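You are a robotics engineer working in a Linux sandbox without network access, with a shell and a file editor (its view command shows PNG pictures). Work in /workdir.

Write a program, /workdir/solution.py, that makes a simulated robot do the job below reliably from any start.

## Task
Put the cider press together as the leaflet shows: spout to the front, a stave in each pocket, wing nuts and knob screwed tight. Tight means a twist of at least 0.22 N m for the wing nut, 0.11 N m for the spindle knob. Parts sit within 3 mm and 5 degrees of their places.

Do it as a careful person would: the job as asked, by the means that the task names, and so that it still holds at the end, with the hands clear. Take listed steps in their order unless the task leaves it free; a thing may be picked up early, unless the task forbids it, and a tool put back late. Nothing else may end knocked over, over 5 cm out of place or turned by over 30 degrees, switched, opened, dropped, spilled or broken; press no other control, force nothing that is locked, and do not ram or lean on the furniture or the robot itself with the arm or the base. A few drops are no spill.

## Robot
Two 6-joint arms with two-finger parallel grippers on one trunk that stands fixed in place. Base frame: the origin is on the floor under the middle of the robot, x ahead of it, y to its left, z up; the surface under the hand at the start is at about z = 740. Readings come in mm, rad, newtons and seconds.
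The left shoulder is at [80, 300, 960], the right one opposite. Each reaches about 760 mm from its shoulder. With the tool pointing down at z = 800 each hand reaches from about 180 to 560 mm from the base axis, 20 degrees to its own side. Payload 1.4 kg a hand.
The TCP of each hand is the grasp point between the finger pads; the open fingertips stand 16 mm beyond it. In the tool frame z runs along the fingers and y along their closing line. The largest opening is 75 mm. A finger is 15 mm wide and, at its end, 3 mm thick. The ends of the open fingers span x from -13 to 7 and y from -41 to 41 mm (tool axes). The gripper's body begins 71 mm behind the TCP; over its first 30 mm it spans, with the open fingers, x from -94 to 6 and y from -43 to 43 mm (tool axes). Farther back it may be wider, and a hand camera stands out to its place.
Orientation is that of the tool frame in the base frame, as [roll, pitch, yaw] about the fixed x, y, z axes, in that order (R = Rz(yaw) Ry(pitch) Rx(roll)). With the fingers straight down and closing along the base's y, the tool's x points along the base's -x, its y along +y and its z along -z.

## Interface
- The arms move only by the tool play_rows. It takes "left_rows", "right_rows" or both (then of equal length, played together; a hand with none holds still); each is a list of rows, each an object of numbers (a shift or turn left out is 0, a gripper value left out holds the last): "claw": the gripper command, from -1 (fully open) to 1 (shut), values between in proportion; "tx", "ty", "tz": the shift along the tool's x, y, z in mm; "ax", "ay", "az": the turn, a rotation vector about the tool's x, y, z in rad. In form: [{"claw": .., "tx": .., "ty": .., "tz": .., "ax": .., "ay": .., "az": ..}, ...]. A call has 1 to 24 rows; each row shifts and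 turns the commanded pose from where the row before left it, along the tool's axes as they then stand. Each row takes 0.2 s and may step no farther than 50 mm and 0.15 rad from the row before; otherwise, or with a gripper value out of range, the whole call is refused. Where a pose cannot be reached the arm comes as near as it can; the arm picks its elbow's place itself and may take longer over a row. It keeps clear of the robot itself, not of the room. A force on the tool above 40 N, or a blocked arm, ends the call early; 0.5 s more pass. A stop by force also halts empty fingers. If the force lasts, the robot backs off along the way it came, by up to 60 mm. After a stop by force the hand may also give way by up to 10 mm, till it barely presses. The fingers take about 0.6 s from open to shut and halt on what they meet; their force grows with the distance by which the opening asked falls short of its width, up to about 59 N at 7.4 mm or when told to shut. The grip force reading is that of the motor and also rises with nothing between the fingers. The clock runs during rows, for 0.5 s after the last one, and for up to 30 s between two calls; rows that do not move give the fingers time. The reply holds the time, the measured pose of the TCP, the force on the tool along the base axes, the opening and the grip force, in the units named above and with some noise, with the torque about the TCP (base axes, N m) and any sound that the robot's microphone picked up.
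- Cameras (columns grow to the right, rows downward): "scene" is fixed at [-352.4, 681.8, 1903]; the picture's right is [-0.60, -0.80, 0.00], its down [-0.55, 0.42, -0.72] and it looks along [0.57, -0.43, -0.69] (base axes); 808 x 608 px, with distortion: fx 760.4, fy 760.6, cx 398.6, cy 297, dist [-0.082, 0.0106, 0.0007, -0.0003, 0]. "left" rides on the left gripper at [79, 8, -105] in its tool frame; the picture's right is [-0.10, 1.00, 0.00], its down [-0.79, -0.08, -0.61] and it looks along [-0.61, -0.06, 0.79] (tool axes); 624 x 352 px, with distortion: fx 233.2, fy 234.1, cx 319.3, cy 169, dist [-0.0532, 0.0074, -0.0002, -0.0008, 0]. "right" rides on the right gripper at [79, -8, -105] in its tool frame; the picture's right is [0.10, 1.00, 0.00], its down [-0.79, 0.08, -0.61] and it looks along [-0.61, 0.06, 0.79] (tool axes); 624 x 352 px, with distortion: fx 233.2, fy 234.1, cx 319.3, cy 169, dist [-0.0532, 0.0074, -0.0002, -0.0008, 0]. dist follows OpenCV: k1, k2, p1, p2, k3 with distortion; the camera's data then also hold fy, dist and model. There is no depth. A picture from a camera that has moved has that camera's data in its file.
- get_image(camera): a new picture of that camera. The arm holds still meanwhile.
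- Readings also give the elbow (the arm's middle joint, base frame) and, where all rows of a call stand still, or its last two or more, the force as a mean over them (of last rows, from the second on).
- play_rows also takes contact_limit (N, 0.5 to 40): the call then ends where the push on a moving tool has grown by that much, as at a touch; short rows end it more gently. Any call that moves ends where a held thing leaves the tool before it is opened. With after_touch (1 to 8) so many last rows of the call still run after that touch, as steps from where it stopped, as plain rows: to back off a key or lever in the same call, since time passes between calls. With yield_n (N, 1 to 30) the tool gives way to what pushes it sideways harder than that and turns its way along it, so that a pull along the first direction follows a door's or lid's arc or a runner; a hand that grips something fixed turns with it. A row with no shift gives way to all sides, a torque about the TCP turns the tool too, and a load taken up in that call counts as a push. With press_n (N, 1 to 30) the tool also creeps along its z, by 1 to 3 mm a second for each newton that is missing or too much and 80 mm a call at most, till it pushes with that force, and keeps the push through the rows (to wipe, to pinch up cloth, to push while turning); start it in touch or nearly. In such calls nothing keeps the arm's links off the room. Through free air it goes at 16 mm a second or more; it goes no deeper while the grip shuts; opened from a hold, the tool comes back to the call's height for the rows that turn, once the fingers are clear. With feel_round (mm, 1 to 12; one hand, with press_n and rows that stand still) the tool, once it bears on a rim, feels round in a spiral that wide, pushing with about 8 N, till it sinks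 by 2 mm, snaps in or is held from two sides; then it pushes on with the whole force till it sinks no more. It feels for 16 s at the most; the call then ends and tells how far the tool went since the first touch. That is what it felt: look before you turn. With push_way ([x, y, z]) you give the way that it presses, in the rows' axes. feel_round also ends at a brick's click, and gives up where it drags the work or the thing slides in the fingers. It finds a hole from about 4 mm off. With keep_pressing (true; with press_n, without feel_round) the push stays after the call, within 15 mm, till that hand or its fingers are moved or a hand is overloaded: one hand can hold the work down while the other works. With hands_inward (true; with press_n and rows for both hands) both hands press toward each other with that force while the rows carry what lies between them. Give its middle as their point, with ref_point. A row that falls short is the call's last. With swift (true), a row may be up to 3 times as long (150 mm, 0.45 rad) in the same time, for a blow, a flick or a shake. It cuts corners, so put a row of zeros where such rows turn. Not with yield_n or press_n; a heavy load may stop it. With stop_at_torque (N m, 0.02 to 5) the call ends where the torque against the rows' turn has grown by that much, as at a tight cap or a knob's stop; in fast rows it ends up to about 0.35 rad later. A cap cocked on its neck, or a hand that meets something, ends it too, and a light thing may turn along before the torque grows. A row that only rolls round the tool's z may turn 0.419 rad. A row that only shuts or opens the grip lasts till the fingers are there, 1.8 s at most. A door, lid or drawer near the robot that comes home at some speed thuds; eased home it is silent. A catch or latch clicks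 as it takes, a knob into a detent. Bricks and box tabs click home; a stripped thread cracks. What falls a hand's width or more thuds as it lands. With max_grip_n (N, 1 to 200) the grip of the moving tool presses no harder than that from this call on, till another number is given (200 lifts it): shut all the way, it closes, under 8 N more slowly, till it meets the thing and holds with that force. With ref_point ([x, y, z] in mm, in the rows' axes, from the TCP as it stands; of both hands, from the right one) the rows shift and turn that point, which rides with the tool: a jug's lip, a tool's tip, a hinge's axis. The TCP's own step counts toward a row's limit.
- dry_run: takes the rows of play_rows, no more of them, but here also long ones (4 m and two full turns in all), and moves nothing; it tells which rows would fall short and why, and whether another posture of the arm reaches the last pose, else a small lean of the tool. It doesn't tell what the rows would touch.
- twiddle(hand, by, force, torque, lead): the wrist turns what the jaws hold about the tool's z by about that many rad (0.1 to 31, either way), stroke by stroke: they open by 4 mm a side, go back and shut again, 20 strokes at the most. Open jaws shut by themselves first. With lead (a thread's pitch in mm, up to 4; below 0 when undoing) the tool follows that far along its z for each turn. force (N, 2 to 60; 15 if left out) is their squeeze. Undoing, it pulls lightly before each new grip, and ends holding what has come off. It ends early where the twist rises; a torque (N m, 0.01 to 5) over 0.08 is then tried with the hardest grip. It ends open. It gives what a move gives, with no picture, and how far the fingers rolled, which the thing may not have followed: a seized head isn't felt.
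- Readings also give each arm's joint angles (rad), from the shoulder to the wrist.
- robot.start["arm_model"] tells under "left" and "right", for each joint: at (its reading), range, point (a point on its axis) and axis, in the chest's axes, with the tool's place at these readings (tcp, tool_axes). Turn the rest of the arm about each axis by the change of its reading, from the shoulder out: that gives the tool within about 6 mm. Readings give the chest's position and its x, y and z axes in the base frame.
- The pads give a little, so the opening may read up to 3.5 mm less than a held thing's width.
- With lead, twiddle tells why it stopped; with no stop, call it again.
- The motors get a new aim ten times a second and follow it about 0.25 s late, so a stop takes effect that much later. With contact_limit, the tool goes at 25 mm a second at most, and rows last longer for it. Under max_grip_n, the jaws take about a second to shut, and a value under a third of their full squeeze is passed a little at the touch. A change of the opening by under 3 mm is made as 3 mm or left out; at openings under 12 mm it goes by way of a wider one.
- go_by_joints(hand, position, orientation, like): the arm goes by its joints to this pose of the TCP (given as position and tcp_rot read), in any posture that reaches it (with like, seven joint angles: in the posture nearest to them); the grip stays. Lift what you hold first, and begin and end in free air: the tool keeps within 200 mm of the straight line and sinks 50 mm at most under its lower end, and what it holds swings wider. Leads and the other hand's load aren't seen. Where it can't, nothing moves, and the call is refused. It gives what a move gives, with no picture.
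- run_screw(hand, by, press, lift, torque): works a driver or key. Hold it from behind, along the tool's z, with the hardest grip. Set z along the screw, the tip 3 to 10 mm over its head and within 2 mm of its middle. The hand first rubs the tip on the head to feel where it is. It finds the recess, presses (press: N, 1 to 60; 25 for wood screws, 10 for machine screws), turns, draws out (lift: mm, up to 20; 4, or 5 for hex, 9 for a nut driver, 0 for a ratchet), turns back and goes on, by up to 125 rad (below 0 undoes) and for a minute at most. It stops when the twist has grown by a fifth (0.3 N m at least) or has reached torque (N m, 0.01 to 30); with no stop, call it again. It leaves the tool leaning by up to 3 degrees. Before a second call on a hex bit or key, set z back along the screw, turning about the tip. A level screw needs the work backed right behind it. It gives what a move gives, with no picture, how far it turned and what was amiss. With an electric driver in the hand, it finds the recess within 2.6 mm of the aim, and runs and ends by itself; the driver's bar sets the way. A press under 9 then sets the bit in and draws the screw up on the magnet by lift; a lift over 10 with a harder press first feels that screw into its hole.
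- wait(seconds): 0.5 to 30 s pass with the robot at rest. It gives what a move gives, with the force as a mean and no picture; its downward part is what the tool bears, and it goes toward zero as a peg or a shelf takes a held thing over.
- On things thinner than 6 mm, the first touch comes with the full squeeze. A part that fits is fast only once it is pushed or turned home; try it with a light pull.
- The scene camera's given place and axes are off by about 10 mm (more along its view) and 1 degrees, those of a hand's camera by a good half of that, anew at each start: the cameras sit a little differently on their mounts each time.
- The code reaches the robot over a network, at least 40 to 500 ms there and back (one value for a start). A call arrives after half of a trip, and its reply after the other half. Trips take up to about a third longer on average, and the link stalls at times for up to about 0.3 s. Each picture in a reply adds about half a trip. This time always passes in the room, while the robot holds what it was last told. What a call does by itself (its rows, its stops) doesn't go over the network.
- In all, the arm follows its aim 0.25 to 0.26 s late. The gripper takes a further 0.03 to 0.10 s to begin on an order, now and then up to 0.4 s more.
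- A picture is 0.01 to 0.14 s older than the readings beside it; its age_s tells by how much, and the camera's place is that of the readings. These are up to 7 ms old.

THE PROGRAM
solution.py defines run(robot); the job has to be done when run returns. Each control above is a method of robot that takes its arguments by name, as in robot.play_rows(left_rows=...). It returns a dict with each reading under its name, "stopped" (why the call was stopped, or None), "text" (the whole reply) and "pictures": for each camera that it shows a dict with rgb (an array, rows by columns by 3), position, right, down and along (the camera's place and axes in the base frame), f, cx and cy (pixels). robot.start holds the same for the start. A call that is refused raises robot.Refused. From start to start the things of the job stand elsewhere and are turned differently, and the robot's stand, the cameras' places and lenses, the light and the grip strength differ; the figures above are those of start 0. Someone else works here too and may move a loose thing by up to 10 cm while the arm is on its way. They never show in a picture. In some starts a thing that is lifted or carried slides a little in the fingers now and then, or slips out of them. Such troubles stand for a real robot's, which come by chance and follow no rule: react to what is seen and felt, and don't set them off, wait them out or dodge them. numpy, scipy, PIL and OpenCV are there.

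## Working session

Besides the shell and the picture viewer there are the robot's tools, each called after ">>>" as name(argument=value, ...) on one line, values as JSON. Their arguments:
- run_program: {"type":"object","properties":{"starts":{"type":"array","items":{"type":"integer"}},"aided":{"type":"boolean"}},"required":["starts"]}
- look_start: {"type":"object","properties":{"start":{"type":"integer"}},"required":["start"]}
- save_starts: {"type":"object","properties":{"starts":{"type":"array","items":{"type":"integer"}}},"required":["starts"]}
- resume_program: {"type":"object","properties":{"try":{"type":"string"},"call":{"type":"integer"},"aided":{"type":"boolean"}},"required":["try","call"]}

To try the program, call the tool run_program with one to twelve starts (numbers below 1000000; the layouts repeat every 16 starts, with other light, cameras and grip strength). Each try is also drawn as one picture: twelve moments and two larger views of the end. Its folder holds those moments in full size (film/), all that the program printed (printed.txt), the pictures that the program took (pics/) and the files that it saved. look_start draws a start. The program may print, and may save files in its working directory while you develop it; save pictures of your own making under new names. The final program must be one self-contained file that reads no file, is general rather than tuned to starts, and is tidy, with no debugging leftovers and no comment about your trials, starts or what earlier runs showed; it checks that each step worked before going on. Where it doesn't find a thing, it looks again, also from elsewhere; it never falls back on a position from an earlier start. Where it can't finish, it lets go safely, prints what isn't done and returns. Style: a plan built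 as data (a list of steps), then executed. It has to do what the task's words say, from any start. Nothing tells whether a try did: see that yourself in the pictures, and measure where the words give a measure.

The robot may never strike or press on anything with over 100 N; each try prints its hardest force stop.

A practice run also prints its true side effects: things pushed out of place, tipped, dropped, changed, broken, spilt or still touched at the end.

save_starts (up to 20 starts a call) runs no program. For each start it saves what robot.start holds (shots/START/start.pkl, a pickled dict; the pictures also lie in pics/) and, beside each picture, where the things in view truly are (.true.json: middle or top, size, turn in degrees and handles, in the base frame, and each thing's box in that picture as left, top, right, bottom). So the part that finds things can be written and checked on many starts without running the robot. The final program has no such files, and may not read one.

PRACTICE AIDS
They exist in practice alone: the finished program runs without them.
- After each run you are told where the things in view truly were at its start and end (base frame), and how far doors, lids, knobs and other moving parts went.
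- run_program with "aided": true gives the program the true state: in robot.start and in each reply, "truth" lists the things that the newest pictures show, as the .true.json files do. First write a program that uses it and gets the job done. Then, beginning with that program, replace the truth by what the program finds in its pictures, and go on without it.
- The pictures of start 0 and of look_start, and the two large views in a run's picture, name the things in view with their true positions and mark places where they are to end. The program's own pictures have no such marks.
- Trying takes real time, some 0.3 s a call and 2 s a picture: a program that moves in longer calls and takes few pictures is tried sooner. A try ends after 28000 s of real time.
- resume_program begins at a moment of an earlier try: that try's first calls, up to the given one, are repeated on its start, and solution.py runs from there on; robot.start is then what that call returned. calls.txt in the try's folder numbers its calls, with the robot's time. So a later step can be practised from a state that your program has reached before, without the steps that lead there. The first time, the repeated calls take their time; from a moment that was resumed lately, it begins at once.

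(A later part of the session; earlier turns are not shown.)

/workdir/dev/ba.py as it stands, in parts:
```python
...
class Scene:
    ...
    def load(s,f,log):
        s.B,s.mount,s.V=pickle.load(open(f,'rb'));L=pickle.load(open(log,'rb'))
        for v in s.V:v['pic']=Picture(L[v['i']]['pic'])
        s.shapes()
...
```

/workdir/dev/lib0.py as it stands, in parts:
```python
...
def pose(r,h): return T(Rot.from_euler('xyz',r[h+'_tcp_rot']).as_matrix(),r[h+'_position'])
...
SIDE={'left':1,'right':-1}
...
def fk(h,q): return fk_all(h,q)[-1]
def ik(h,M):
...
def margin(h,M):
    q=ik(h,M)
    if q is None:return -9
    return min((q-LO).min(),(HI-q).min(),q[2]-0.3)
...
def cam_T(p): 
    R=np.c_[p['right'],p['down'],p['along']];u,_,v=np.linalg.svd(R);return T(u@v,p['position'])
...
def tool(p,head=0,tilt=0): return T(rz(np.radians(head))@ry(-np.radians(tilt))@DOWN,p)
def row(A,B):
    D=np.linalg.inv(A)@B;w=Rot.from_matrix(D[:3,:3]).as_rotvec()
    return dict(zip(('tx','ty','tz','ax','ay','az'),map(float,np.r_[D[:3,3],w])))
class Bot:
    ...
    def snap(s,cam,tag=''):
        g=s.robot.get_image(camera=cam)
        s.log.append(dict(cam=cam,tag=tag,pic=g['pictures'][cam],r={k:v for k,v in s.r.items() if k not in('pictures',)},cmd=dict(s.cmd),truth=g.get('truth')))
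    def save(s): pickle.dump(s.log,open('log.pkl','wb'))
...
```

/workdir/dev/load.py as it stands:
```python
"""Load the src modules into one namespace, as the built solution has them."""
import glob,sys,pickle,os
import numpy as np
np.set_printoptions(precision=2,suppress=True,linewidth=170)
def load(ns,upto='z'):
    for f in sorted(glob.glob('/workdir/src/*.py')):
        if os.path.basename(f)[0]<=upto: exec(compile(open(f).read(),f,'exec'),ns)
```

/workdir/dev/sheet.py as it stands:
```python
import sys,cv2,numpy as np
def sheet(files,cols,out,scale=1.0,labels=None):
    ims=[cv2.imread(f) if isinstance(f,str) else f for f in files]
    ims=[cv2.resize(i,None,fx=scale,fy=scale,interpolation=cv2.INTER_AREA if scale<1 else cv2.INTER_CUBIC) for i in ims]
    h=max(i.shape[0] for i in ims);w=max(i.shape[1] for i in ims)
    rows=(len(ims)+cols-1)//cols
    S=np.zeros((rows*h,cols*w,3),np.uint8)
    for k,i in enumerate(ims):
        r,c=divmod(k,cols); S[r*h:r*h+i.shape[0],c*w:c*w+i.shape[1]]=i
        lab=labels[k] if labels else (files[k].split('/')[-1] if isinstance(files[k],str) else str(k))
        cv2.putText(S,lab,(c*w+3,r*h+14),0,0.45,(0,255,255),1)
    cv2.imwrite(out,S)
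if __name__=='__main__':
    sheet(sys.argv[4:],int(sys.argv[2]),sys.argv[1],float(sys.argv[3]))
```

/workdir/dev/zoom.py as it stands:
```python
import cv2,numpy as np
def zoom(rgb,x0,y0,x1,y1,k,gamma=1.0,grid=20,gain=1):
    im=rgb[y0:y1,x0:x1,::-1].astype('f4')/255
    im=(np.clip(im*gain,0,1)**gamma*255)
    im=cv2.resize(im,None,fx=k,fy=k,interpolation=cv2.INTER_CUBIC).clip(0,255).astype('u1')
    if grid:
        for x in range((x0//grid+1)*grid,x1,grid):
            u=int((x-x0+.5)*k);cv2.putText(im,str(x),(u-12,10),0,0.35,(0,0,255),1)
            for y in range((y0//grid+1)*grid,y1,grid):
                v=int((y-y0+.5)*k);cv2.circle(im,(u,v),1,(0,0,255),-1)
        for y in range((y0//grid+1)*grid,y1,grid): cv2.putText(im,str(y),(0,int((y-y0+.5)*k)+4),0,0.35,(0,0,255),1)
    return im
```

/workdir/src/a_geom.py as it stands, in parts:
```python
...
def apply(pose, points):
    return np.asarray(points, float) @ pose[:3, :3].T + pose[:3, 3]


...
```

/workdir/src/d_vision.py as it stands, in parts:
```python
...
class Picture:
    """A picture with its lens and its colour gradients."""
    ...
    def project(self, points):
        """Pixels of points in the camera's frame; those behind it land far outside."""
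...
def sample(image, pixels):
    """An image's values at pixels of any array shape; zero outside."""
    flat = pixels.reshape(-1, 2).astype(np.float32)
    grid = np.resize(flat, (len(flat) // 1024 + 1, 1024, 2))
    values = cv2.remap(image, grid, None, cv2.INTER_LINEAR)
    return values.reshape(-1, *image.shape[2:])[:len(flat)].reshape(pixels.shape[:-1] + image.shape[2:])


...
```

View /workdir/view/a.png

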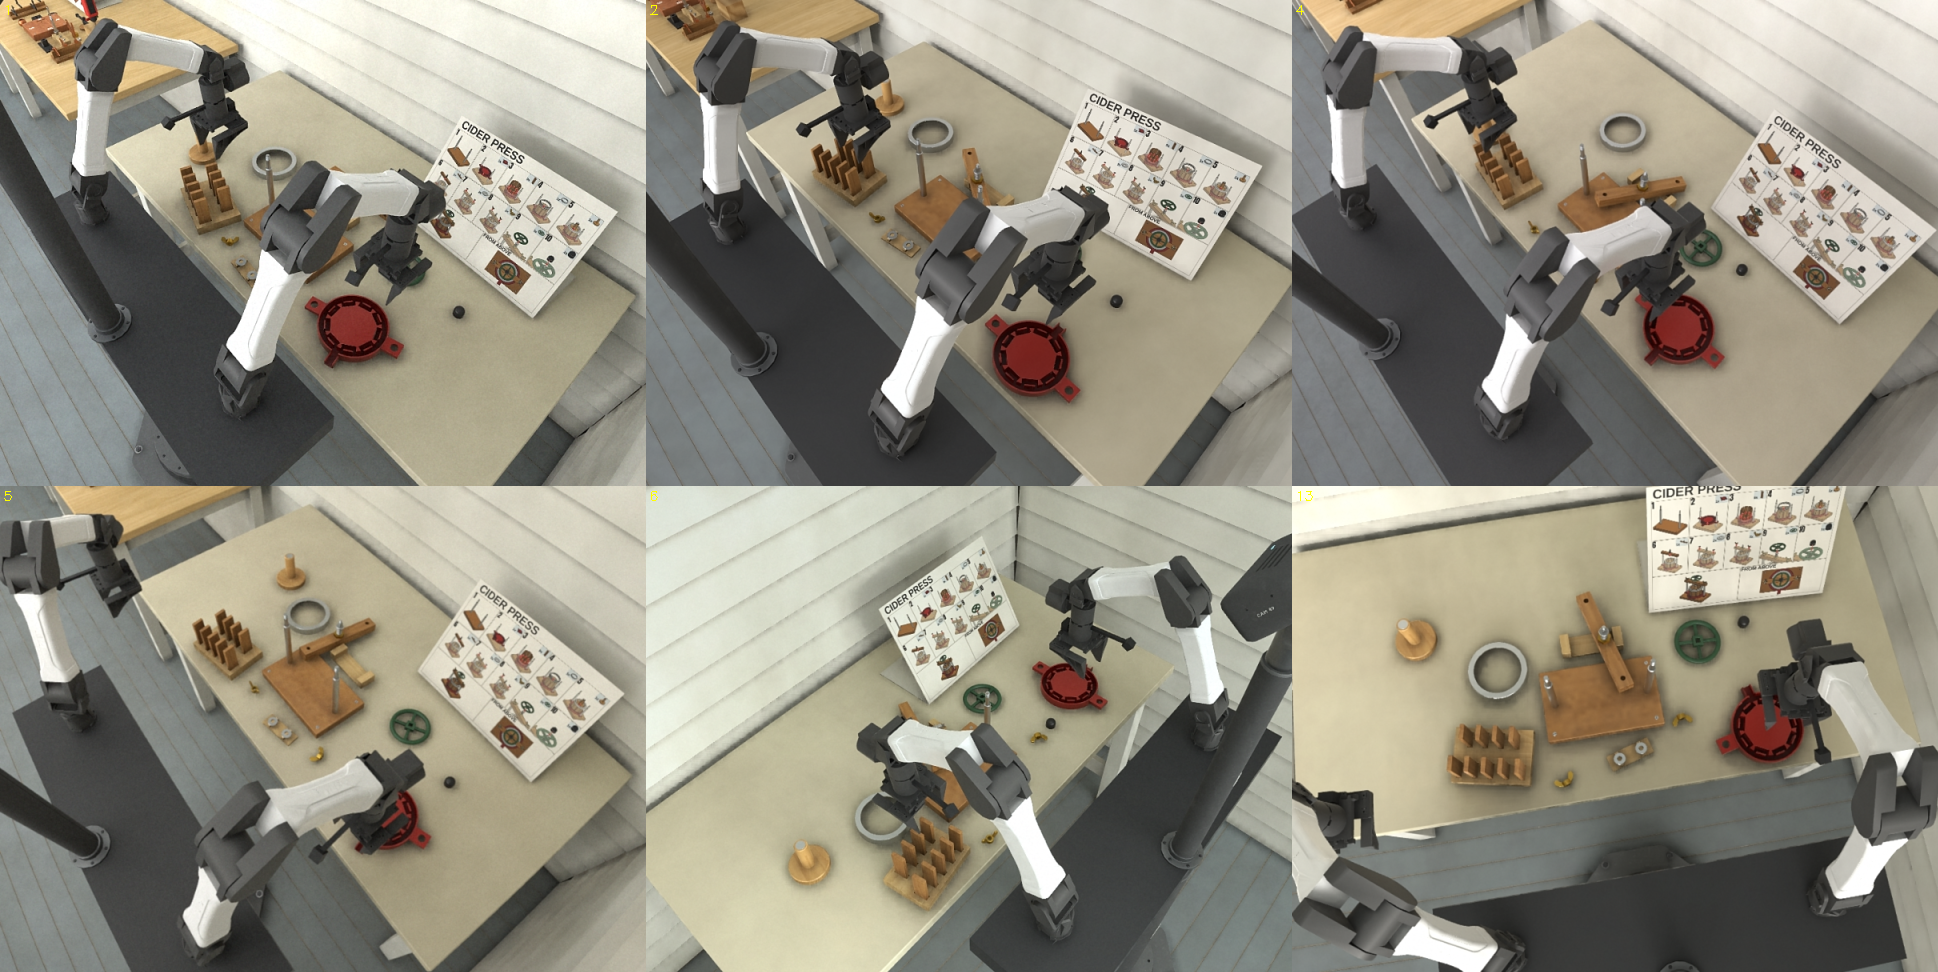

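```bash
cd /workdir; cat > solution.py <<'E'
import sys
sys.path.insert(0,'/workdir/dev')
from lib0 import *
def run(robot):
    b=Bot(robot)
    b.log.append(dict(cam='start',r=robot.start))
    def both(qs):
        a={h:ik(h,pose(b.r,h)) for h in SIDE}
        for n in range(1,99):
            Ms={h:[fk(h,a[h]+(qs[h]-a[h])*i/n) for i in range(n+1)] for h in SIDE}
            rows={h+'_rows':[row(A,B) for A,B in zip(M,M[1:]+M[-1:])] for h,M in Ms.items()}
            v=np.array([list(r.values()) for R in rows.values() for r in R])
            if np.linalg.norm(v[:,:3],axis=1).max()<45 and np.linalg.norm(v[:,3:],axis=1).max()<0.14:break
        b.r=robot.play_rows(**rows)
        if b.r['stopped']:print(b.r['stopped'])
    def at(p,hd,t): return {h:ik(h,tool(np.array(p)*[1,SIDE[h],1],hd*SIDE[h],t)) for h in SIDE}
    up={h:ik(h,pose(b.r,h)) for h in SIDE}
    both({h:np.r_[up[h][0],np.radians([-15,115,65,0,0])] for h in SIDE})
    both({h:np.radians([85*SIDE[h],-15,125,65,0,0]) for h in SIDE});b.snap('scene','parked')
    for p,hd,t in (([330,370,1020],15,15),([340,250,1080],-15,22),([340,150,1010],-35,12)):
        both(at(p,hd,t));b.snap('left','survey');b.snap('right','survey')
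    b.save()
E
python - <<'E'
import sys;sys.path.insert(0,'/workdir/dev')
from lib0 import *
for q in ([0,-15,115,65,0,0],[85,-15,125,65,0,0]):print(fk('left',np.radians(q))[:3,3])
for p,hd,t in (([330,370,1020],15,15),([340,250,1080],-15,22),([340,150,1010],-35,12)):print(np.degrees(ik('left',tool(p,hd,t))).round(),margin('left',tool(p,hd,t)))
E
```

```text
[283.07498337 300.         988.00076946]
[ 75.64733099 478.84981161 944.32079191]
[15. -2. 97. 70. -0. -0.] 0.3089861701632768
[-10.  -4.  85.  77.   2.   5.] 0.19753172620651105
[-28.   9.  87.  72.   1.   7.] 0.28052691085150316
```

>>> run_program(starts=[0,1,2,3,4,5,6,7,8,9,11,12])

```text
start 0: the program ran to its end; ended at 15 s after 12 calls; force stops 0; side effects: none; picture: runs/009_start0/film.png
truly, at the start (base frame, mm): juice pan middle [364.0, -302.0, 752.0], turned 85.0 degrees; oak stave middle [307.0, 337.0, 796.0], turned -96.0 degrees; oak stave middle [303.0, 303.0, 796.0], turned -96.0 degrees; oak stave middle [300.0, 269.0, 796.0], turned -96.0 degrees; oak stave middle [296.0, 235.0, 796.0], turned -96.0 degrees; oak stave middle [293.0, 201.0, 796.0], turned -96.0 degrees; oak stave middle [371.0, 313.0, 796.0], turned -96.0 degrees; oak stave middle [367.0, 279.0, 796.0], turned -96.0 degrees; oak stave middle [364.0, 245.0, 796.0], turned -96.0 degrees; oak stave middle [360.0, 211.0, 796.0], turned -96.0 degrees; basket hoop middle [613.0, 237.0, 750.0], turned 102.0 degrees; pressing plate middle [519.0, 449.0, 790.0], turned 140.0 degrees; press yoke middle [679.0, 59.0, 792.0], turned -178.0 degrees; post washer middle [309.0, 16.0, 755.0], turned -79.0 degrees; post washer middle [319.0, -35.0, 755.0], turned -79.0 degrees; hand wheel middle [545.0,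 -217.0, 746.0], turned -88.0 degrees
truly, at the end (base frame, mm): juice pan middle [364.0, -302.0, 752.0], turned 85.0 degrees; oak stave middle [307.0, 337.0, 796.0], turned -96.0 degrees; oak stave middle [303.0, 303.0, 796.0], turned -96.0 degrees; oak stave middle [300.0, 269.0, 796.0], turned -96.0 degrees; oak stave middle [296.0, 235.0, 796.0], turned -96.0 degrees; oak stave middle [293.0, 201.0, 796.0], turned -96.0 degrees; oak stave middle [371.0, 313.0, 796.0], turned -96.0 degrees; oak stave middle [367.0, 279.0, 796.0], turned -96.0 degrees; oak stave middle [364.0, 245.0, 796.0], turned -96.0 degrees; oak stave middle [360.0, 211.0, 796.0], turned -96.0 degrees; basket hoop middle [613.0, 237.0, 750.0], turned 102.0 degrees; pressing plate middle [519.0, 449.0, 790.0], turned 140.0 degrees; press yoke middle [679.0, 59.0, 792.0], turned -178.0 degrees; post washer middle [309.0, 16.0, 755.0], turned -79.0 degrees; post washer middle [319.0, -35.0, 755.0], turned -79.0 degrees; hand wheel middle [545.0, -217.0, 746.0], turned -88.0 degrees

start 1: the program ran to its end; ended at 13 s after 12 calls; force stops 0; side effects: none; picture: runs/009_start1/film.png
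truly, at the start (base frame, mm): juice pan middle [348.0, -293.0, 752.0], turned -75.0 degrees; oak stave middle [326.0, 320.0, 796.0], turned -106.0 degrees; oak stave middle [316.0, 288.0, 796.0], turned -106.0 degrees; oak stave middle [307.0, 255.0, 796.0], turned -106.0 degrees; oak stave middle [297.0, 222.0, 796.0], turned -106.0 degrees; oak stave middle [288.0, 190.0, 796.0], turned -106.0 degrees; oak stave middle [384.0, 286.0, 796.0], turned -106.0 degrees; oak stave middle [375.0, 253.0, 796.0], turned -106.0 degrees; oak stave middle [365.0, 220.0, 796.0], turned -106.0 degrees; oak stave middle [356.0, 188.0, 796.0], turned -106.0 degrees; basket hoop middle [581.0, 267.0, 750.0], turned 58.0 degrees; pressing plate middle [449.0, 450.0, 790.0], turned -172.0 degrees; press yoke middle [698.0, -4.0, 757.0], turned -90.0 degrees; post washer middle [283.0, 25.0, 755.0], turned -94.0 degrees; post washer middle [279.0, -27.0, 755.0], turned -94.0 degrees; hand wheel middle [575.0, -254.0, 746.0], turned -71.0 degrees
truly, at the end (base frame, mm): juice pan middle [348.0, -293.0, 752.0], turned -75.0 degrees; oak stave middle [326.0, 320.0, 796.0], turned -106.0 degrees; oak stave middle [316.0, 288.0, 796.0], turned -106.0 degrees; oak stave middle [307.0, 255.0, 796.0], turned -106.0 degrees; oak stave middle [297.0, 222.0, 796.0], turned -106.0 degrees; oak stave middle [288.0, 190.0, 796.0], turned -106.0 degrees; oak stave middle [384.0, 286.0, 796.0], turned -106.0 degrees; oak stave middle [375.0, 253.0, 796.0], turned -106.0 degrees; oak stave middle [365.0, 220.0, 796.0], turned -106.0 degrees; oak stave middle [356.0, 188.0, 796.0], turned -106.0 degrees; basket hoop middle [581.0, 267.0, 750.0], turned 58.0 degrees; pressing plate middle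 [449.0, 450.0, 790.0], turned -172.0 degrees; press yoke middle [698.0, -4.0, 757.0], turned -90.0 degrees; post washer middle [283.0, 25.0, 755.0], turned -94.0 degrees; post washer middle [279.0, -27.0, 755.0], turned -94.0 degrees; hand wheel middle [575.0, -254.0, 746.0], turned -71.0 degrees

start 2: the program ran to its end; ended at 15 s after 12 calls; force stops 0; side effects: none; picture: runs/009_start2/film.png
truly, at the start (base frame, mm): juice pan middle [380.0, -336.0, 752.0], turned 90.0 degrees; oak stave middle [357.0, 417.0, 796.0], turned -83.0 degrees; oak stave middle [361.0, 383.0, 796.0], turned -83.0 degrees; oak stave middle [365.0, 350.0, 796.0], turned -83.0 degrees; oak stave middle [369.0, 316.0, 796.0], turned -83.0 degrees; oak stave middle [373.0, 282.0, 796.0], turned -83.0 degrees; oak stave middle [424.0, 408.0, 796.0], turned -83.0 degrees; oak stave middle [429.0, 375.0, 796.0], turned -83.0 degrees; oak stave middle [433.0, 341.0, 796.0], turned -83.0 degrees; oak stave middle [437.0, 307.0, 796.0], turned -83.0 degrees; basket hoop middle [671.0, 331.0, 750.0], turned 19.0 degrees; pressing plate middle [670.0, 528.0, 790.0], turned -148.0 degrees; press yoke middle [612.0, 74.0, 801.0], turned 57.0 degrees; post washer middle [358.0, 112.0, 755.0], turned -80.0 degrees; post washer middle [367.0, 61.0, 755.0], turned -80.0 degrees; hand wheel middle [627.0, -199.0, 746.0], turned -62.0 degrees
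truly, at the end (base frame, mm): juice pan middle [380.0, -336.0, 752.0], turned 90.0 degrees; oak stave middle [357.0, 417.0, 796.0], turned -83.0 degrees; oak stave middle [361.0, 383.0, 796.0], turned -83.0 degrees; oak stave middle [365.0, 350.0, 796.0], turned -83.0 degrees; oak stave middle [369.0, 316.0, 796.0], turned -83.0 degrees; oak stave middle [373.0, 282.0, 796.0], turned -83.0 degrees; oak stave middle [424.0, 408.0, 796.0], turned -83.0 degrees; oak stave middle [429.0, 375.0, 796.0], turned -83.0 degrees; oak stave middle [433.0, 341.0, 796.0], turned -83.0 degrees; oak stave middle [437.0, 307.0, 796.0], turned -83.0 degrees; basket hoop middle [671.0, 331.0, 750.0], turned 19.0 degrees; pressing plate middle [670.0, 528.0, 790.0], turned -148.0 degrees; press yoke middle [612.0, 74.0, 801.0], turned 57.0 degrees; post washer middle [358.0, 112.0, 755.0], turned -80.0 degrees; post washer middle [367.0, 61.0, 755.0], turned -80.0 degrees; hand wheel middle [627.0, -199.0, 746.0], turned -62.0 degrees

start 3: the program ran to its end; ended at 15 s after 12 calls; force stops 0; side effects: none; picture: runs/009_start3/film.png
truly, at the start (base frame, mm): juice pan middle [359.0, -318.0, 752.0], turned -98.0 degrees; oak stave middle [363.0, 375.0, 796.0], turned -98.0 degrees; oak stave middle [358.0, 341.0, 796.0], turned -98.0 degrees; oak stave middle [353.0, 308.0, 796.0], turned -98.0 degrees; oak stave middle [348.0, 274.0, 796.0], turned -98.0 degrees; oak stave middle [343.0, 240.0, 796.0], turned -98.0 degrees; oak stave middle [426.0, 348.0, 796.0], turned -98.0 degrees; oak stave middle [421.0, 315.0, 796.0], turned -98.0 degrees; oak stave middle [416.0, 281.0, 796.0], turned -98.0 degrees; oak stave middle [411.0, 248.0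, 796.0], turned -98.0 degrees; basket hoop middle [566.0, 237.0, 750.0], turned -2.0 degrees; pressing plate middle [625.0, 397.0, 790.0], turned -100.0 degrees; press yoke middle [692.0, 3.0, 791.0], turned 117.0 degrees; post washer middle [324.0, 47.0, 755.0], turned -100.0 degrees; post washer middle [315.0, -5.0, 755.0], turned -100.0 degrees; hand wheel middle [613.0, -254.0, 746.0], turned -73.0 degrees
truly, at the end (base frame, mm): juice pan middle [359.0, -318.0, 752.0], turned -98.0 degrees; oak stave middle [363.0, 375.0, 796.0], turned -98.0 degrees; oak stave middle [358.0, 341.0, 796.0], turned -98.0 degrees; oak stave middle [353.0, 308.0, 796.0], turned -98.0 degrees; oak stave middle [348.0, 274.0, 796.0], turned -98.0 degrees; oak stave middle [343.0, 240.0, 796.0], turned -98.0 degrees; oak stave middle [426.0, 348.0, 796.0], turned -98.0 degrees; oak stave middle [421.0, 315.0, 796.0], turned -98.0 degrees; oak stave middle [416.0, 281.0, 796.0], turned -98.0 degrees; oak stave middle [411.0, 248.0, 796.0], turned -98.0 degrees; basket hoop middle [566.0, 237.0, 750.0], turned -2.0 degrees; pressing plate middle [625.0, 397.0, 790.0], turned -100.0 degrees; press yoke middle [692.0, 3.0, 791.0], turned 117.0 degrees; post washer middle [324.0, 47.0, 755.0], turned -100.0 degrees; post washer middle [315.0, -5.0, 755.0], turned -100.0 degrees; hand wheel middle [613.0, -254.0, 746.0], turned -73.0 degrees

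start 4: the program ran to its end; ended at 15 s after 12 calls; force stops 0; side effects: none; picture: runs/009_start4/film.png
truly, at the start (base frame, mm): juice pan middle [455.0, -368.0, 752.0], turned -85.0 degrees; oak stave middle [401.0, 319.0, 796.0], turned -97.0 degrees; oak stave middle [397.0, 285.0, 796.0], turned -97.0 degrees; oak stave middle [393.0, 251.0, 796.0], turned -97.0 degrees; oak stave middle [389.0, 218.0, 796.0], turned -97.0 degrees; oak stave middle [385.0, 184.0, 796.0], turned -97.0 degrees; oak stave middle [465.0, 294.0, 796.0], turned -97.0 degrees; oak stave middle [461.0, 260.0, 796.0], turned -97.0 degrees; oak stave middle [457.0, 227.0, 796.0], turned -97.0 degrees; oak stave middle [453.0, 193.0, 796.0], turned -97.0 degrees; basket hoop middle [767.0, 160.0, 750.0], turned -170.0 degrees; pressing plate middle [476.0, 422.0, 790.0], turned 54.0 degrees; press yoke middle [655.0, -43.0, 794.0], turned -23.0 degrees; post washer middle [371.0, -24.0, 755.0], turned -78.0 degrees; post washer middle [382.0, -75.0, 755.0], turned -78.0 degrees; hand wheel middle [660.0, -252.0, 746.0], turned 95.0 degrees
truly, at the end (base frame, mm): juice pan middle [455.0, -368.0, 752.0], turned -85.0 degrees; oak stave middle [401.0, 319.0, 796.0], turned -97.0 degrees; oak stave middle [397.0, 285.0, 796.0], turned -97.0 degrees; oak stave middle [393.0, 251.0, 796.0], turned -97.0 degrees; oak stave middle [389.0, 218.0, 796.0], turned -97.0 degrees; oak stave middle [385.0, 184.0, 796.0], turned -97.0 degrees; oak stave middle [465.0, 294.0, 796.0], turned -97.0 degrees; oak stave middle [461.0, 260.0, 796.0], turned -97.0 degrees; oak stave middle [457.0, 227.0, 796.0], turned -97.0 degrees; oak stave middle [453.0, 193.0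, 796.0], turned -97.0 degrees; basket hoop middle [767.0, 160.0, 750.0], turned -170.0 degrees; pressing plate middle [476.0, 422.0, 790.0], turned 54.0 degrees; press yoke middle [655.0, -43.0, 794.0], turned -23.0 degrees; post washer middle [371.0, -24.0, 755.0], turned -78.0 degrees; post washer middle [382.0, -75.0, 755.0], turned -78.0 degrees; hand wheel middle [660.0, -252.0, 746.0], turned 95.0 degrees

start 5: the program ran to its end; ended at 13 s after 12 calls; force stops 0; side effects: none; picture: runs/009_start5/film.png
truly, at the start (base frame, mm): juice pan middle [506.0, -291.0, 752.0], turned -73.0 degrees; oak stave middle [440.0, 420.0, 796.0], turned -82.0 degrees; oak stave middle [445.0, 386.0, 796.0], turned -82.0 degrees; oak stave middle [450.0, 352.0, 796.0], turned -82.0 degrees; oak stave middle [455.0, 319.0, 796.0], turned -82.0 degrees; oak stave middle [460.0, 285.0, 796.0], turned -82.0 degrees; oak stave middle [507.0, 412.0, 796.0], turned -82.0 degrees; oak stave middle [512.0, 379.0, 796.0], turned -82.0 degrees; oak stave middle [517.0, 345.0, 796.0], turned -82.0 degrees; oak stave middle [522.0, 312.0, 796.0], turned -82.0 degrees; basket hoop middle [747.0, 327.0, 750.0], turned -85.0 degrees; pressing plate middle [801.0, 493.0, 790.0], turned -81.0 degrees; press yoke middle [754.0, 185.0, 792.0], turned 176.0 degrees; post washer middle [452.0, 77.0, 755.0], turned -81.0 degrees; post washer middle [460.0, 26.0, 755.0], turned -81.0 degrees; hand wheel middle [732.0, -147.0, 746.0], turned -62.0 degrees
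truly, at the end (base frame, mm): juice pan middle [506.0, -291.0, 752.0], turned -73.0 degrees; oak stave middle [450.0, 352.0, 796.0], turned -82.0 degrees; oak stave middle [455.0, 319.0, 796.0], turned -82.0 degrees; oak stave middle [460.0, 285.0, 796.0], turned -82.0 degrees; oak stave middle [507.0, 412.0, 796.0], turned -82.0 degrees; oak stave middle [512.0, 379.0, 796.0], turned -82.0 degrees; oak stave middle [517.0, 345.0, 796.0], turned -82.0 degrees; oak stave middle [522.0, 312.0, 796.0], turned -82.0 degrees; basket hoop middle [747.0, 327.0, 750.0], turned -85.0 degrees; pressing plate middle [801.0, 493.0, 790.0], turned -81.0 degrees; press yoke middle [754.0, 185.0, 792.0], turned 176.0 degrees; post washer middle [452.0, 77.0, 755.0], turned -81.0 degrees; post washer middle [460.0, 26.0, 755.0], turned -81.0 degrees; hand wheel middle [732.0, -147.0, 746.0], turned -62.0 degrees; wing nut middle [471.0, 197.0, 751.0], turned -88.0 degrees; wing nut middle [489.0, -70.0, 749.0], turned -164.0 degrees

start 6: the program ran to its end; ended at 12 s after 12 calls; force stops 0; side effects: none; picture: runs/009_start6/film.png
truly, at the start (base frame, mm): juice pan middle [461.0, -327.0, 752.0], turned 0.0 degrees; oak stave middle [328.0, 405.0, 796.0], turned -81.0 degrees; oak stave middle [334.0, 372.0, 796.0], turned -81.0 degrees; oak stave middle [339.0, 338.0, 796.0], turned -81.0 degrees; oak stave middle [345.0, 305.0, 796.0], turned -81.0 degrees; oak stave middle [350.0, 271.0, 796.0], turned -81.0 degrees; oak stave middle [396.0, 399.0, 796.0], turned -81.0 degrees; oak stave middle [402.0, 366.0, 796.0], turned -81.0 degrees; oak stave middle [407.0, 332.0, 796.0], turned -81.0 degrees; oak stave middle [413.0, 298.0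, 796.0], turned -81.0 degrees; basket hoop middle [540.0, 323.0, 750.0], turned -168.0 degrees; pressing plate middle [576.0, 521.0, 790.0], turned -13.0 degrees; press yoke middle [631.0, 81.0, 775.0], turned -24.0 degrees; post washer middle [347.0, 68.0, 755.0], turned -69.0 degrees; post washer middle [366.0, 20.0, 755.0], turned -69.0 degrees; hand wheel middle [617.0, -122.0, 746.0], turned -90.0 degrees
truly, at the end (base frame, mm): juice pan middle [461.0, -327.0, 752.0], turned 0.0 degrees; oak stave middle [328.0, 405.0, 796.0], turned -81.0 degrees; oak stave middle [334.0, 372.0, 796.0], turned -81.0 degrees; oak stave middle [339.0, 338.0, 796.0], turned -81.0 degrees; oak stave middle [345.0, 305.0, 796.0], turned -81.0 degrees; oak stave middle [350.0, 271.0, 796.0], turned -81.0 degrees; oak stave middle [396.0, 399.0, 796.0], turned -81.0 degrees; oak stave middle [402.0, 366.0, 796.0], turned -81.0 degrees; oak stave middle [407.0, 332.0, 796.0], turned -81.0 degrees; oak stave middle [413.0, 298.0, 796.0], turned -81.0 degrees; basket hoop middle [540.0, 323.0, 750.0], turned -168.0 degrees; pressing plate middle [576.0, 521.0, 790.0], turned -13.0 degrees; press yoke middle [631.0, 81.0, 775.0], turned -24.0 degrees; post washer middle [347.0, 68.0, 755.0], turned -69.0 degrees; post washer middle [366.0, 20.0, 755.0], turned -69.0 degrees; hand wheel middle [617.0, -122.0, 746.0], turned -90.0 degrees

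start 7: the program ran to its end; ended at 12 s after 12 calls; force stops 0; side effects: none; picture: runs/009_start7/film.png
truly, at the start (base frame, mm): juice pan middle [347.0, -266.0, 752.0], turned -104.0 degrees; oak stave middle [308.0, 471.0, 796.0], turned -88.0 degrees; oak stave middle [309.0, 437.0, 796.0], turned -88.0 degrees; oak stave middle [311.0, 403.0, 796.0], turned -88.0 degrees; oak stave middle [312.0, 369.0, 796.0], turned -88.0 degrees; oak stave middle [313.0, 335.0, 796.0], turned -88.0 degrees; oak stave middle [375.0, 456.0, 796.0], turned -88.0 degrees; oak stave middle [376.0, 422.0, 796.0], turned -88.0 degrees; oak stave middle [377.0, 388.0, 796.0], turned -88.0 degrees; oak stave middle [378.0, 354.0, 796.0], turned -88.0 degrees; basket hoop middle [518.0, 473.0, 750.0], turned 175.0 degrees; pressing plate middle [348.0, 632.0, 790.0], turned 144.0 degrees; press yoke middle [619.0, 162.0, 792.0], turned 31.0 degrees; post washer middle [320.0, 178.0, 755.0], turned -86.0 degrees; post washer middle [324.0, 126.0, 755.0], turned -86.0 degrees; hand wheel middle [556.0, -53.0, 746.0], turned -88.0 degrees
truly, at the end (base frame, mm): juice pan middle [347.0, -266.0, 752.0], turned -104.0 degrees; oak stave middle [308.0, 471.0, 796.0], turned -88.0 degrees; oak stave middle [309.0, 437.0, 796.0], turned -88.0 degrees; oak stave middle [311.0, 403.0, 796.0], turned -88.0 degrees; oak stave middle [312.0, 369.0, 796.0], turned -88.0 degrees; oak stave middle [313.0, 335.0, 796.0], turned -88.0 degrees; oak stave middle [375.0, 456.0, 796.0], turned -88.0 degrees; oak stave middle [376.0, 422.0, 796.0], turned -88.0 degrees; oak stave middle [377.0, 388.0, 796.0], turned -88.0 degrees; oak stave middle [378.0, 354.0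, 796.0], turned -88.0 degrees; basket hoop middle [518.0, 473.0, 750.0], turned 175.0 degrees; pressing plate middle [348.0, 632.0, 790.0], turned 144.0 degrees; press yoke middle [619.0, 162.0, 792.0], turned 31.0 degrees; post washer middle [320.0, 178.0, 755.0], turned -86.0 degrees; post washer middle [324.0, 126.0, 755.0], turned -86.0 degrees; hand wheel middle [556.0, -53.0, 746.0], turned -88.0 degrees

start 8: the program ran to its end; ended at 11 s after 12 calls; force stops 0; side effects: none; picture: runs/009_start8/film.png
truly, at the start (base frame, mm): juice pan middle [410.0, -226.0, 752.0], turned -81.0 degrees; oak stave middle [333.0, 405.0, 796.0], turned -89.0 degrees; oak stave middle [334.0, 371.0, 796.0], turned -89.0 degrees; oak stave middle [334.0, 337.0, 796.0], turned -89.0 degrees; oak stave middle [335.0, 303.0, 796.0], turned -89.0 degrees; oak stave middle [335.0, 269.0, 796.0], turned -89.0 degrees; oak stave middle [400.0, 389.0, 796.0], turned -89.0 degrees; oak stave middle [400.0, 355.0, 796.0], turned -89.0 degrees; oak stave middle [401.0, 321.0, 796.0], turned -89.0 degrees; oak stave middle [401.0, 287.0, 796.0], turned -89.0 degrees; basket hoop middle [565.0, 359.0, 750.0], turned -113.0 degrees; pressing plate middle [477.0, 557.0, 790.0], turned -158.0 degrees; press yoke middle [713.0, 161.0, 791.0], turned 146.0 degrees; post washer middle [342.0, 110.0, 755.0], turned -103.0 degrees; post washer middle [330.0, 60.0, 755.0], turned -103.0 degrees; hand wheel middle [613.0, -140.0, 746.0], turned 61.0 degrees
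truly, at the end (base frame, mm): juice pan middle [410.0, -226.0, 752.0], turned -81.0 degrees; oak stave middle [333.0, 405.0, 796.0], turned -89.0 degrees; oak stave middle [334.0, 371.0, 796.0], turned -89.0 degrees; oak stave middle [334.0, 337.0, 796.0], turned -89.0 degrees; oak stave middle [335.0, 303.0, 796.0], turned -89.0 degrees; oak stave middle [335.0, 269.0, 796.0], turned -89.0 degrees; oak stave middle [400.0, 389.0, 796.0], turned -89.0 degrees; oak stave middle [400.0, 355.0, 796.0], turned -89.0 degrees; oak stave middle [401.0, 321.0, 796.0], turned -89.0 degrees; oak stave middle [401.0, 287.0, 796.0], turned -89.0 degrees; basket hoop middle [565.0, 359.0, 750.0], turned -113.0 degrees; pressing plate middle [477.0, 557.0, 790.0], turned -158.0 degrees; press yoke middle [713.0, 161.0, 791.0], turned 146.0 degrees; post washer middle [342.0, 110.0, 755.0], turned -103.0 degrees; post washer middle [330.0, 60.0, 755.0], turned -103.0 degrees; hand wheel middle [613.0, -140.0, 746.0], turned 61.0 degrees

start 9: the program ran to its end; ended at 11 s after 12 calls; force stops 0; side effects: none; picture: runs/009_start9/film.png
truly, at the start (base frame, mm): juice pan middle [430.0, -311.0, 752.0], turned -63.0 degrees; oak stave middle [438.0, 326.0, 796.0], turned -112.0 degrees; oak stave middle [426.0, 294.0, 796.0], turned -112.0 degrees; oak stave middle [413.0, 262.0, 796.0], turned -112.0 degrees; oak stave middle [400.0, 231.0, 796.0], turned -112.0 degrees; oak stave middle [388.0, 199.0, 796.0], turned -112.0 degrees; oak stave middle [493.0, 285.0, 796.0], turned -112.0 degrees; oak stave middle [481.0, 254.0, 796.0], turned -112.0 degrees; oak stave middle [468.0, 222.0, 796.0], turned -112.0 degrees; oak stave middle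 [455.0, 191.0, 796.0], turned -112.0 degrees; basket hoop middle [674.0, 211.0, 750.0], turned 104.0 degrees; pressing plate middle [538.0, 463.0, 790.0], turned 80.0 degrees; press yoke middle [686.0, -20.0, 797.0], turned 33.0 degrees; post washer middle [390.0, 14.0, 755.0], turned -65.0 degrees; post washer middle [412.0, -33.0, 755.0], turned -65.0 degrees; hand wheel middle [660.0, -205.0, 746.0], turned 90.0 degrees
truly, at the end (base frame, mm): juice pan middle [430.0, -311.0, 752.0], turned -63.0 degrees; oak stave middle [438.0, 326.0, 796.0], turned -112.0 degrees; oak stave middle [426.0, 294.0, 796.0], turned -112.0 degrees; oak stave middle [413.0, 262.0, 796.0], turned -112.0 degrees; oak stave middle [400.0, 231.0, 796.0], turned -112.0 degrees; oak stave middle [388.0, 199.0, 796.0], turned -112.0 degrees; oak stave middle [493.0, 285.0, 796.0], turned -112.0 degrees; oak stave middle [481.0, 254.0, 796.0], turned -112.0 degrees; oak stave middle [468.0, 222.0, 796.0], turned -112.0 degrees; oak stave middle [455.0, 191.0, 796.0], turned -112.0 degrees; basket hoop middle [674.0, 211.0, 750.0], turned 104.0 degrees; pressing plate middle [538.0, 463.0, 790.0], turned 80.0 degrees; press yoke middle [686.0, -20.0, 797.0], turned 33.0 degrees; post washer middle [390.0, 14.0, 755.0], turned -65.0 degrees; post washer middle [412.0, -33.0, 755.0], turned -65.0 degrees; hand wheel middle [660.0, -205.0, 746.0], turned 90.0 degrees

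start 11: the program ran to its end; ended at 12 s after 12 calls; force stops 0; side effects: none; picture: runs/009_start11/film.png
truly, at the start (base frame, mm): juice pan middle [325.0, -327.0, 752.0], turned 91.0 degrees; oak stave middle [309.0, 328.0, 796.0], turned -88.0 degrees; oak stave middle [310.0, 294.0, 796.0], turned -88.0 degrees; oak stave middle [312.0, 260.0, 796.0], turned -88.0 degrees; oak stave middle [313.0, 226.0, 796.0], turned -88.0 degrees; oak stave middle [314.0, 192.0, 796.0], turned -88.0 degrees; oak stave middle [376.0, 313.0, 796.0], turned -88.0 degrees; oak stave middle [377.0, 279.0, 796.0], turned -88.0 degrees; oak stave middle [378.0, 245.0, 796.0], turned -88.0 degrees; oak stave middle [379.0, 211.0, 796.0], turned -88.0 degrees; basket hoop middle [517.0, 250.0, 750.0], turned -86.0 degrees; pressing plate middle [333.0, 425.0, 790.0], turned -10.0 degrees; press yoke middle [626.0, 23.0, 792.0], turned 171.0 degrees; post washer middle [326.0, -17.0, 755.0], turned -97.0 degrees; post washer middle [320.0, -69.0, 755.0], turned -97.0 degrees; hand wheel middle [553.0, -259.0, 746.0], turned -91.0 degrees
truly, at the end (base frame, mm): juice pan middle [325.0, -327.0, 752.0], turned 91.0 degrees; oak stave middle [309.0, 328.0, 796.0], turned -88.0 degrees; oak stave middle [310.0, 294.0, 796.0], turned -88.0 degrees; oak stave middle [312.0, 260.0, 796.0], turned -88.0 degrees; oak stave middle [313.0, 226.0, 796.0], turned -88.0 degrees; oak stave middle [314.0, 192.0, 796.0], turned -88.0 degrees; oak stave middle [376.0, 313.0, 796.0], turned -88.0 degrees; oak stave middle [377.0, 279.0, 796.0], turned -88.0 degrees; oak stave middle [378.0, 245.0, 796.0], turned -88.0 degrees; oak stave middle [379.0, 211.0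, 796.0], turned -88.0 degrees; basket hoop middle [517.0, 250.0, 750.0], turned -86.0 degrees; pressing plate middle [333.0, 425.0, 790.0], turned -10.0 degrees; press yoke middle [626.0, 23.0, 792.0], turned 171.0 degrees; post washer middle [326.0, -17.0, 755.0], turned -97.0 degrees; post washer middle [320.0, -69.0, 755.0], turned -97.0 degrees; hand wheel middle [553.0, -259.0, 746.0], turned -91.0 degrees

start 12: the program ran to its end; ended at 11 s after 12 calls; force stops 0; side effects: none; picture: runs/009_start12/film.png
truly, at the start (base frame, mm): juice pan middle [407.0, -220.0, 752.0], turned -93.0 degrees; oak stave middle [398.0, 405.0, 796.0], turned -91.0 degrees; oak stave middle [397.0, 371.0, 796.0], turned -91.0 degrees; oak stave middle [396.0, 337.0, 796.0], turned -91.0 degrees; oak stave middle [396.0, 303.0, 796.0], turned -91.0 degrees; oak stave middle [395.0, 269.0, 796.0], turned -91.0 degrees; oak stave middle [464.0, 387.0, 796.0], turned -91.0 degrees; oak stave middle [463.0, 353.0, 796.0], turned -91.0 degrees; oak stave middle [462.0, 319.0, 796.0], turned -91.0 degrees; oak stave middle [461.0, 285.0, 796.0], turned -91.0 degrees; basket hoop middle [659.0, 259.0, 750.0], turned 41.0 degrees; pressing plate middle [490.0, 490.0, 790.0], turned 174.0 degrees; press yoke middle [714.0, -24.0, 791.0], turned 14.0 degrees; post washer middle [336.0, 84.0, 755.0], turned -92.0 degrees; post washer middle [335.0, 32.0, 755.0], turned -92.0 degrees; hand wheel middle [592.0, -207.0, 746.0], turned -83.0 degrees
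truly, at the end (base frame, mm): juice pan middle [407.0, -220.0, 752.0], turned -93.0 degrees; oak stave middle [398.0, 405.0, 796.0], turned -91.0 degrees; oak stave middle [397.0, 371.0, 796.0], turned -91.0 degrees; oak stave middle [396.0, 337.0, 796.0], turned -91.0 degrees; oak stave middle [396.0, 303.0, 796.0], turned -91.0 degrees; oak stave middle [395.0, 269.0, 796.0], turned -91.0 degrees; oak stave middle [464.0, 387.0, 796.0], turned -91.0 degrees; oak stave middle [463.0, 353.0, 796.0], turned -91.0 degrees; oak stave middle [462.0, 319.0, 796.0], turned -91.0 degrees; oak stave middle [461.0, 285.0, 796.0], turned -91.0 degrees; basket hoop middle [659.0, 259.0, 750.0], turned 41.0 degrees; pressing plate middle [490.0, 490.0, 790.0], turned 174.0 degrees; press yoke middle [714.0, -24.0, 791.0], turned 14.0 degrees; post washer middle [336.0, 84.0, 755.0], turned -92.0 degrees; post washer middle [335.0, 32.0, 755.0], turned -92.0 degrees; hand wheel middle [592.0, -207.0, 746.0], turned -83.0 degrees
```

>>> run_program(starts=[13,14,15,26])

```text
start 13: the program ran to its end; ended at 11 s after 12 calls; force stops 0; side effects: none; picture: runs/010_start13/film.png
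truly, at the start (base frame, mm): juice pan middle [434.0, -297.0, 752.0], turned 103.0 degrees; oak stave middle [437.0, 374.0, 796.0], turned -102.0 degrees; oak stave middle [430.0, 341.0, 796.0], turned -102.0 degrees; oak stave middle [423.0, 308.0, 796.0], turned -102.0 degrees; oak stave middle [416.0, 274.0, 796.0], turned -102.0 degrees; oak stave middle [409.0, 241.0, 796.0], turned -102.0 degrees; oak stave middle [498.0, 344.0, 796.0], turned -102.0 degrees; oak stave middle [491.0, 311.0, 796.0], turned -102.0 degrees; oak stave middle [484.0, 278.0, 796.0], turned -102.0 degrees; oak stave middle [477.0, 244.0, 796.0], turned -102.0 degrees; basket hoop middle [649.0, 268.0, 750.0], turned -121.0 degrees; pressing plate middle [756.0, 448.0, 790.0], turned 23.0 degrees; press yoke middle [672.0, 22.0, 797.0], turned 14.0 degrees; post washer middle [407.0, 32.0, 755.0], turned -73.0 degrees; post washer middle [422.0, -18.0, 755.0], turned -73.0 degrees; hand wheel middle [648.0, -191.0, 746.0], turned -92.0 degrees
truly, at the end (base frame, mm): juice pan middle [434.0, -297.0, 752.0], turned 103.0 degrees; oak stave middle [437.0, 374.0, 796.0], turned -102.0 degrees; oak stave middle [430.0, 341.0, 796.0], turned -102.0 degrees; oak stave middle [423.0, 308.0, 796.0], turned -102.0 degrees; oak stave middle [416.0, 274.0, 796.0], turned -102.0 degrees; oak stave middle [409.0, 241.0, 796.0], turned -102.0 degrees; oak stave middle [498.0, 344.0, 796.0], turned -102.0 degrees; oak stave middle [491.0, 311.0, 796.0], turned -102.0 degrees; oak stave middle [484.0, 278.0, 796.0], turned -102.0 degrees; oak stave middle [477.0, 244.0, 796.0], turned -102.0 degrees; basket hoop middle [649.0, 268.0, 750.0], turned -121.0 degrees; pressing plate middle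 [756.0, 448.0, 790.0], turned 23.0 degrees; press yoke middle [672.0, 22.0, 797.0], turned 14.0 degrees; post washer middle [407.0, 32.0, 755.0], turned -73.0 degrees; post washer middle [422.0, -18.0, 755.0], turned -73.0 degrees; hand wheel middle [648.0, -191.0, 746.0], turned -92.0 degrees

start 14: the program ran to its end; ended at 15 s after 12 calls; force stops 0; side effects: none; picture: runs/010_start14/film.png
truly, at the start (base frame, mm): juice pan middle [363.0, -155.0, 752.0], turned -86.0 degrees; oak stave middle [302.0, 498.0, 796.0], turned -82.0 degrees; oak stave middle [307.0, 464.0, 796.0], turned -82.0 degrees; oak stave middle [311.0, 431.0, 796.0], turned -82.0 degrees; oak stave middle [316.0, 397.0, 796.0], turned -82.0 degrees; oak stave middle [321.0, 363.0, 796.0], turned -82.0 degrees; oak stave middle [370.0, 490.0, 796.0], turned -82.0 degrees; oak stave middle [374.0, 457.0, 796.0], turned -82.0 degrees; oak stave middle [379.0, 423.0, 796.0], turned -82.0 degrees; oak stave middle [384.0, 389.0, 796.0], turned -82.0 degrees; basket hoop middle [586.0, 355.0, 750.0], turned -82.0 degrees; pressing plate middle [616.0, 531.0, 790.0], turned 24.0 degrees; press yoke middle [579.0, 130.0, 797.0], turned 22.0 degrees; post washer middle [310.0, 182.0, 755.0], turned -81.0 degrees; post washer middle [318.0, 131.0, 755.0], turned -81.0 degrees; hand wheel middle [551.0, -82.0, 746.0], turned -91.0 degrees
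truly, at the end (base frame, mm): juice pan middle [363.0, -155.0, 752.0], turned -86.0 degrees; oak stave middle [302.0, 498.0, 796.0], turned -82.0 degrees; oak stave middle [307.0, 464.0, 796.0], turned -82.0 degrees; oak stave middle [311.0, 431.0, 796.0], turned -82.0 degrees; oak stave middle [316.0, 397.0, 796.0], turned -82.0 degrees; oak stave middle [321.0, 363.0, 796.0], turned -82.0 degrees; oak stave middle [370.0, 490.0, 796.0], turned -82.0 degrees; oak stave middle [374.0, 457.0, 796.0], turned -82.0 degrees; oak stave middle [379.0, 423.0, 796.0], turned -82.0 degrees; oak stave middle [384.0, 389.0, 796.0], turned -82.0 degrees; basket hoop middle [586.0, 355.0, 750.0], turned -82.0 degrees; pressing plate middle [616.0, 531.0, 790.0], turned 24.0 degrees; press yoke middle [579.0, 130.0, 797.0], turned 22.0 degrees; post washer middle [310.0, 182.0, 755.0], turned -81.0 degrees; post washer middle [318.0, 131.0, 755.0], turned -81.0 degrees; hand wheel middle [551.0, -82.0, 746.0], turned -91.0 degrees

start 15: the program ran to its end; ended at 18 s after 12 calls; force stops 0; side effects: none; picture: runs/010_start15/film.png
truly, at the start (base frame, mm): juice pan middle [408.0, -327.0, 752.0], turned 78.0 degrees; oak stave middle [367.0, 328.0, 796.0], turned -90.0 degrees; oak stave middle [367.0, 294.0, 796.0], turned -90.0 degrees; oak stave middle [367.0, 260.0, 796.0], turned -90.0 degrees; oak stave middle [367.0, 226.0, 796.0], turned -90.0 degrees; oak stave middle [367.0, 192.0, 796.0], turned -90.0 degrees; oak stave middle [433.0, 311.0, 796.0], turned -90.0 degrees; oak stave middle [433.0, 277.0, 796.0], turned -90.0 degrees; oak stave middle [433.0, 243.0, 796.0], turned -90.0 degrees; oak stave middle [433.0, 209.0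, 796.0], turned -90.0 degrees; basket hoop middle [581.0, 273.0, 750.0], turned -107.0 degrees; pressing plate middle [386.0, 436.0, 790.0], turned -23.0 degrees; press yoke middle [703.0, -125.0, 757.0], turned -150.0 degrees; post washer middle [329.0, 16.0, 755.0], turned -97.0 degrees; post washer middle [323.0, -36.0, 755.0], turned -97.0 degrees; hand wheel middle [646.0, -288.0, 746.0], turned -180.0 degrees
truly, at the end (base frame, mm): juice pan middle [408.0, -327.0, 752.0], turned 78.0 degrees; oak stave middle [367.0, 328.0, 796.0], turned -90.0 degrees; oak stave middle [367.0, 294.0, 796.0], turned -90.0 degrees; oak stave middle [367.0, 260.0, 796.0], turned -90.0 degrees; oak stave middle [367.0, 226.0, 796.0], turned -90.0 degrees; oak stave middle [367.0, 192.0, 796.0], turned -90.0 degrees; oak stave middle [433.0, 311.0, 796.0], turned -90.0 degrees; oak stave middle [433.0, 277.0, 796.0], turned -90.0 degrees; oak stave middle [433.0, 243.0, 796.0], turned -90.0 degrees; oak stave middle [433.0, 209.0, 796.0], turned -90.0 degrees; basket hoop middle [581.0, 273.0, 750.0], turned -107.0 degrees; pressing plate middle [386.0, 436.0, 790.0], turned -23.0 degrees; press yoke middle [703.0, -125.0, 757.0], turned -150.0 degrees; post washer middle [329.0, 16.0, 755.0], turned -97.0 degrees; post washer middle [323.0, -36.0, 755.0], turned -97.0 degrees; hand wheel middle [646.0, -288.0, 746.0], turned -180.0 degrees

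start 26: the program ran to its end; ended at 12 s after 12 calls; force stops 0; side effects: none; picture: runs/010_start26/film.png
truly, at the start (base frame, mm): juice pan middle [365.0, -324.0, 752.0], turned -90.0 degrees; oak stave middle [314.0, 321.0, 796.0], turned -90.0 degrees; oak stave middle [314.0, 287.0, 796.0], turned -90.0 degrees; oak stave middle [314.0, 253.0, 796.0], turned -90.0 degrees; oak stave middle [314.0, 219.0, 796.0], turned -90.0 degrees; oak stave middle [313.0, 185.0, 796.0], turned -90.0 degrees; oak stave middle [380.0, 303.0, 796.0], turned -90.0 degrees; oak stave middle [380.0, 269.0, 796.0], turned -90.0 degrees; oak stave middle [380.0, 235.0, 796.0], turned -90.0 degrees; oak stave middle [380.0, 201.0, 796.0], turned -90.0 degrees; basket hoop middle [534.0, 262.0, 750.0], turned -96.0 degrees; pressing plate middle [549.0, 430.0, 790.0], turned 133.0 degrees; press yoke middle [673.0, 54.0, 791.0], turned 93.0 degrees; post washer middle [300.0, 6.0, 755.0], turned -74.0 degrees; post washer middle [314.0, -44.0, 755.0], turned -74.0 degrees; hand wheel middle [548.0, -225.0, 746.0], turned -107.0 degrees
truly, at the end (base frame, mm): juice pan middle [365.0, -324.0, 752.0], turned -90.0 degrees; oak stave middle [314.0, 321.0, 796.0], turned -90.0 degrees; oak stave middle [314.0, 287.0, 796.0], turned -90.0 degrees; oak stave middle [314.0, 253.0, 796.0], turned -90.0 degrees; oak stave middle [314.0, 219.0, 796.0], turned -90.0 degrees; oak stave middle [313.0, 185.0, 796.0], turned -90.0 degrees; oak stave middle [380.0, 303.0, 796.0], turned -90.0 degrees; oak stave middle [380.0, 269.0, 796.0], turned -90.0 degrees; oak stave middle [380.0, 235.0, 796.0], turned -90.0 degrees; oak stave middle [380.0, 201.0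, 796.0], turned -90.0 degrees; basket hoop middle [534.0, 262.0, 750.0], turned -96.0 degrees; pressing plate middle [549.0, 430.0, 790.0], turned 133.0 degrees; press yoke middle [673.0, 54.0, 791.0], turned 93.0 degrees; post washer middle [300.0, 6.0, 755.0], turned -74.0 degrees; post washer middle [314.0, -44.0, 755.0], turned -74.0 degrees; hand wheel middle [548.0, -225.0, 746.0], turned -107.0 degrees
```

```bash
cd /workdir
cat > dev/data.py <<'E'
import glob,pickle,json
def survey(s): return pickle.load(open(glob.glob(f'/workdir/runs/0[01][09]_start{26 if s==10 else s}/log.pkl')[0],'rb'))
def truth(s): return json.load(open(f'/workdir/shots/{s}/pics/000_scene.true.json'))['things']
E
cat > dev/t3.py <<'E'
exec(open('/workdir/dev/ba.py').read())
from data import *
from lib0 import cam_T
ims=[]
for s in range(16):
    p=survey(s)[1]['pic'];P=Picture(p);xs,ys=np.meshgrid(np.arange(1000,180,-2.6),np.arange(720,-620,-2.8),indexing='ij')
    u=P.project(apply(inv(cam_T(p)),np.stack([xs,ys,xs*0+750],-1)));ims.append(sample(P.rgb,u)[...,::-1].astype('u1').copy())
sheet(ims,4,'view/a.png')
E
python dev/t3.py
```

```text
(no output)
```

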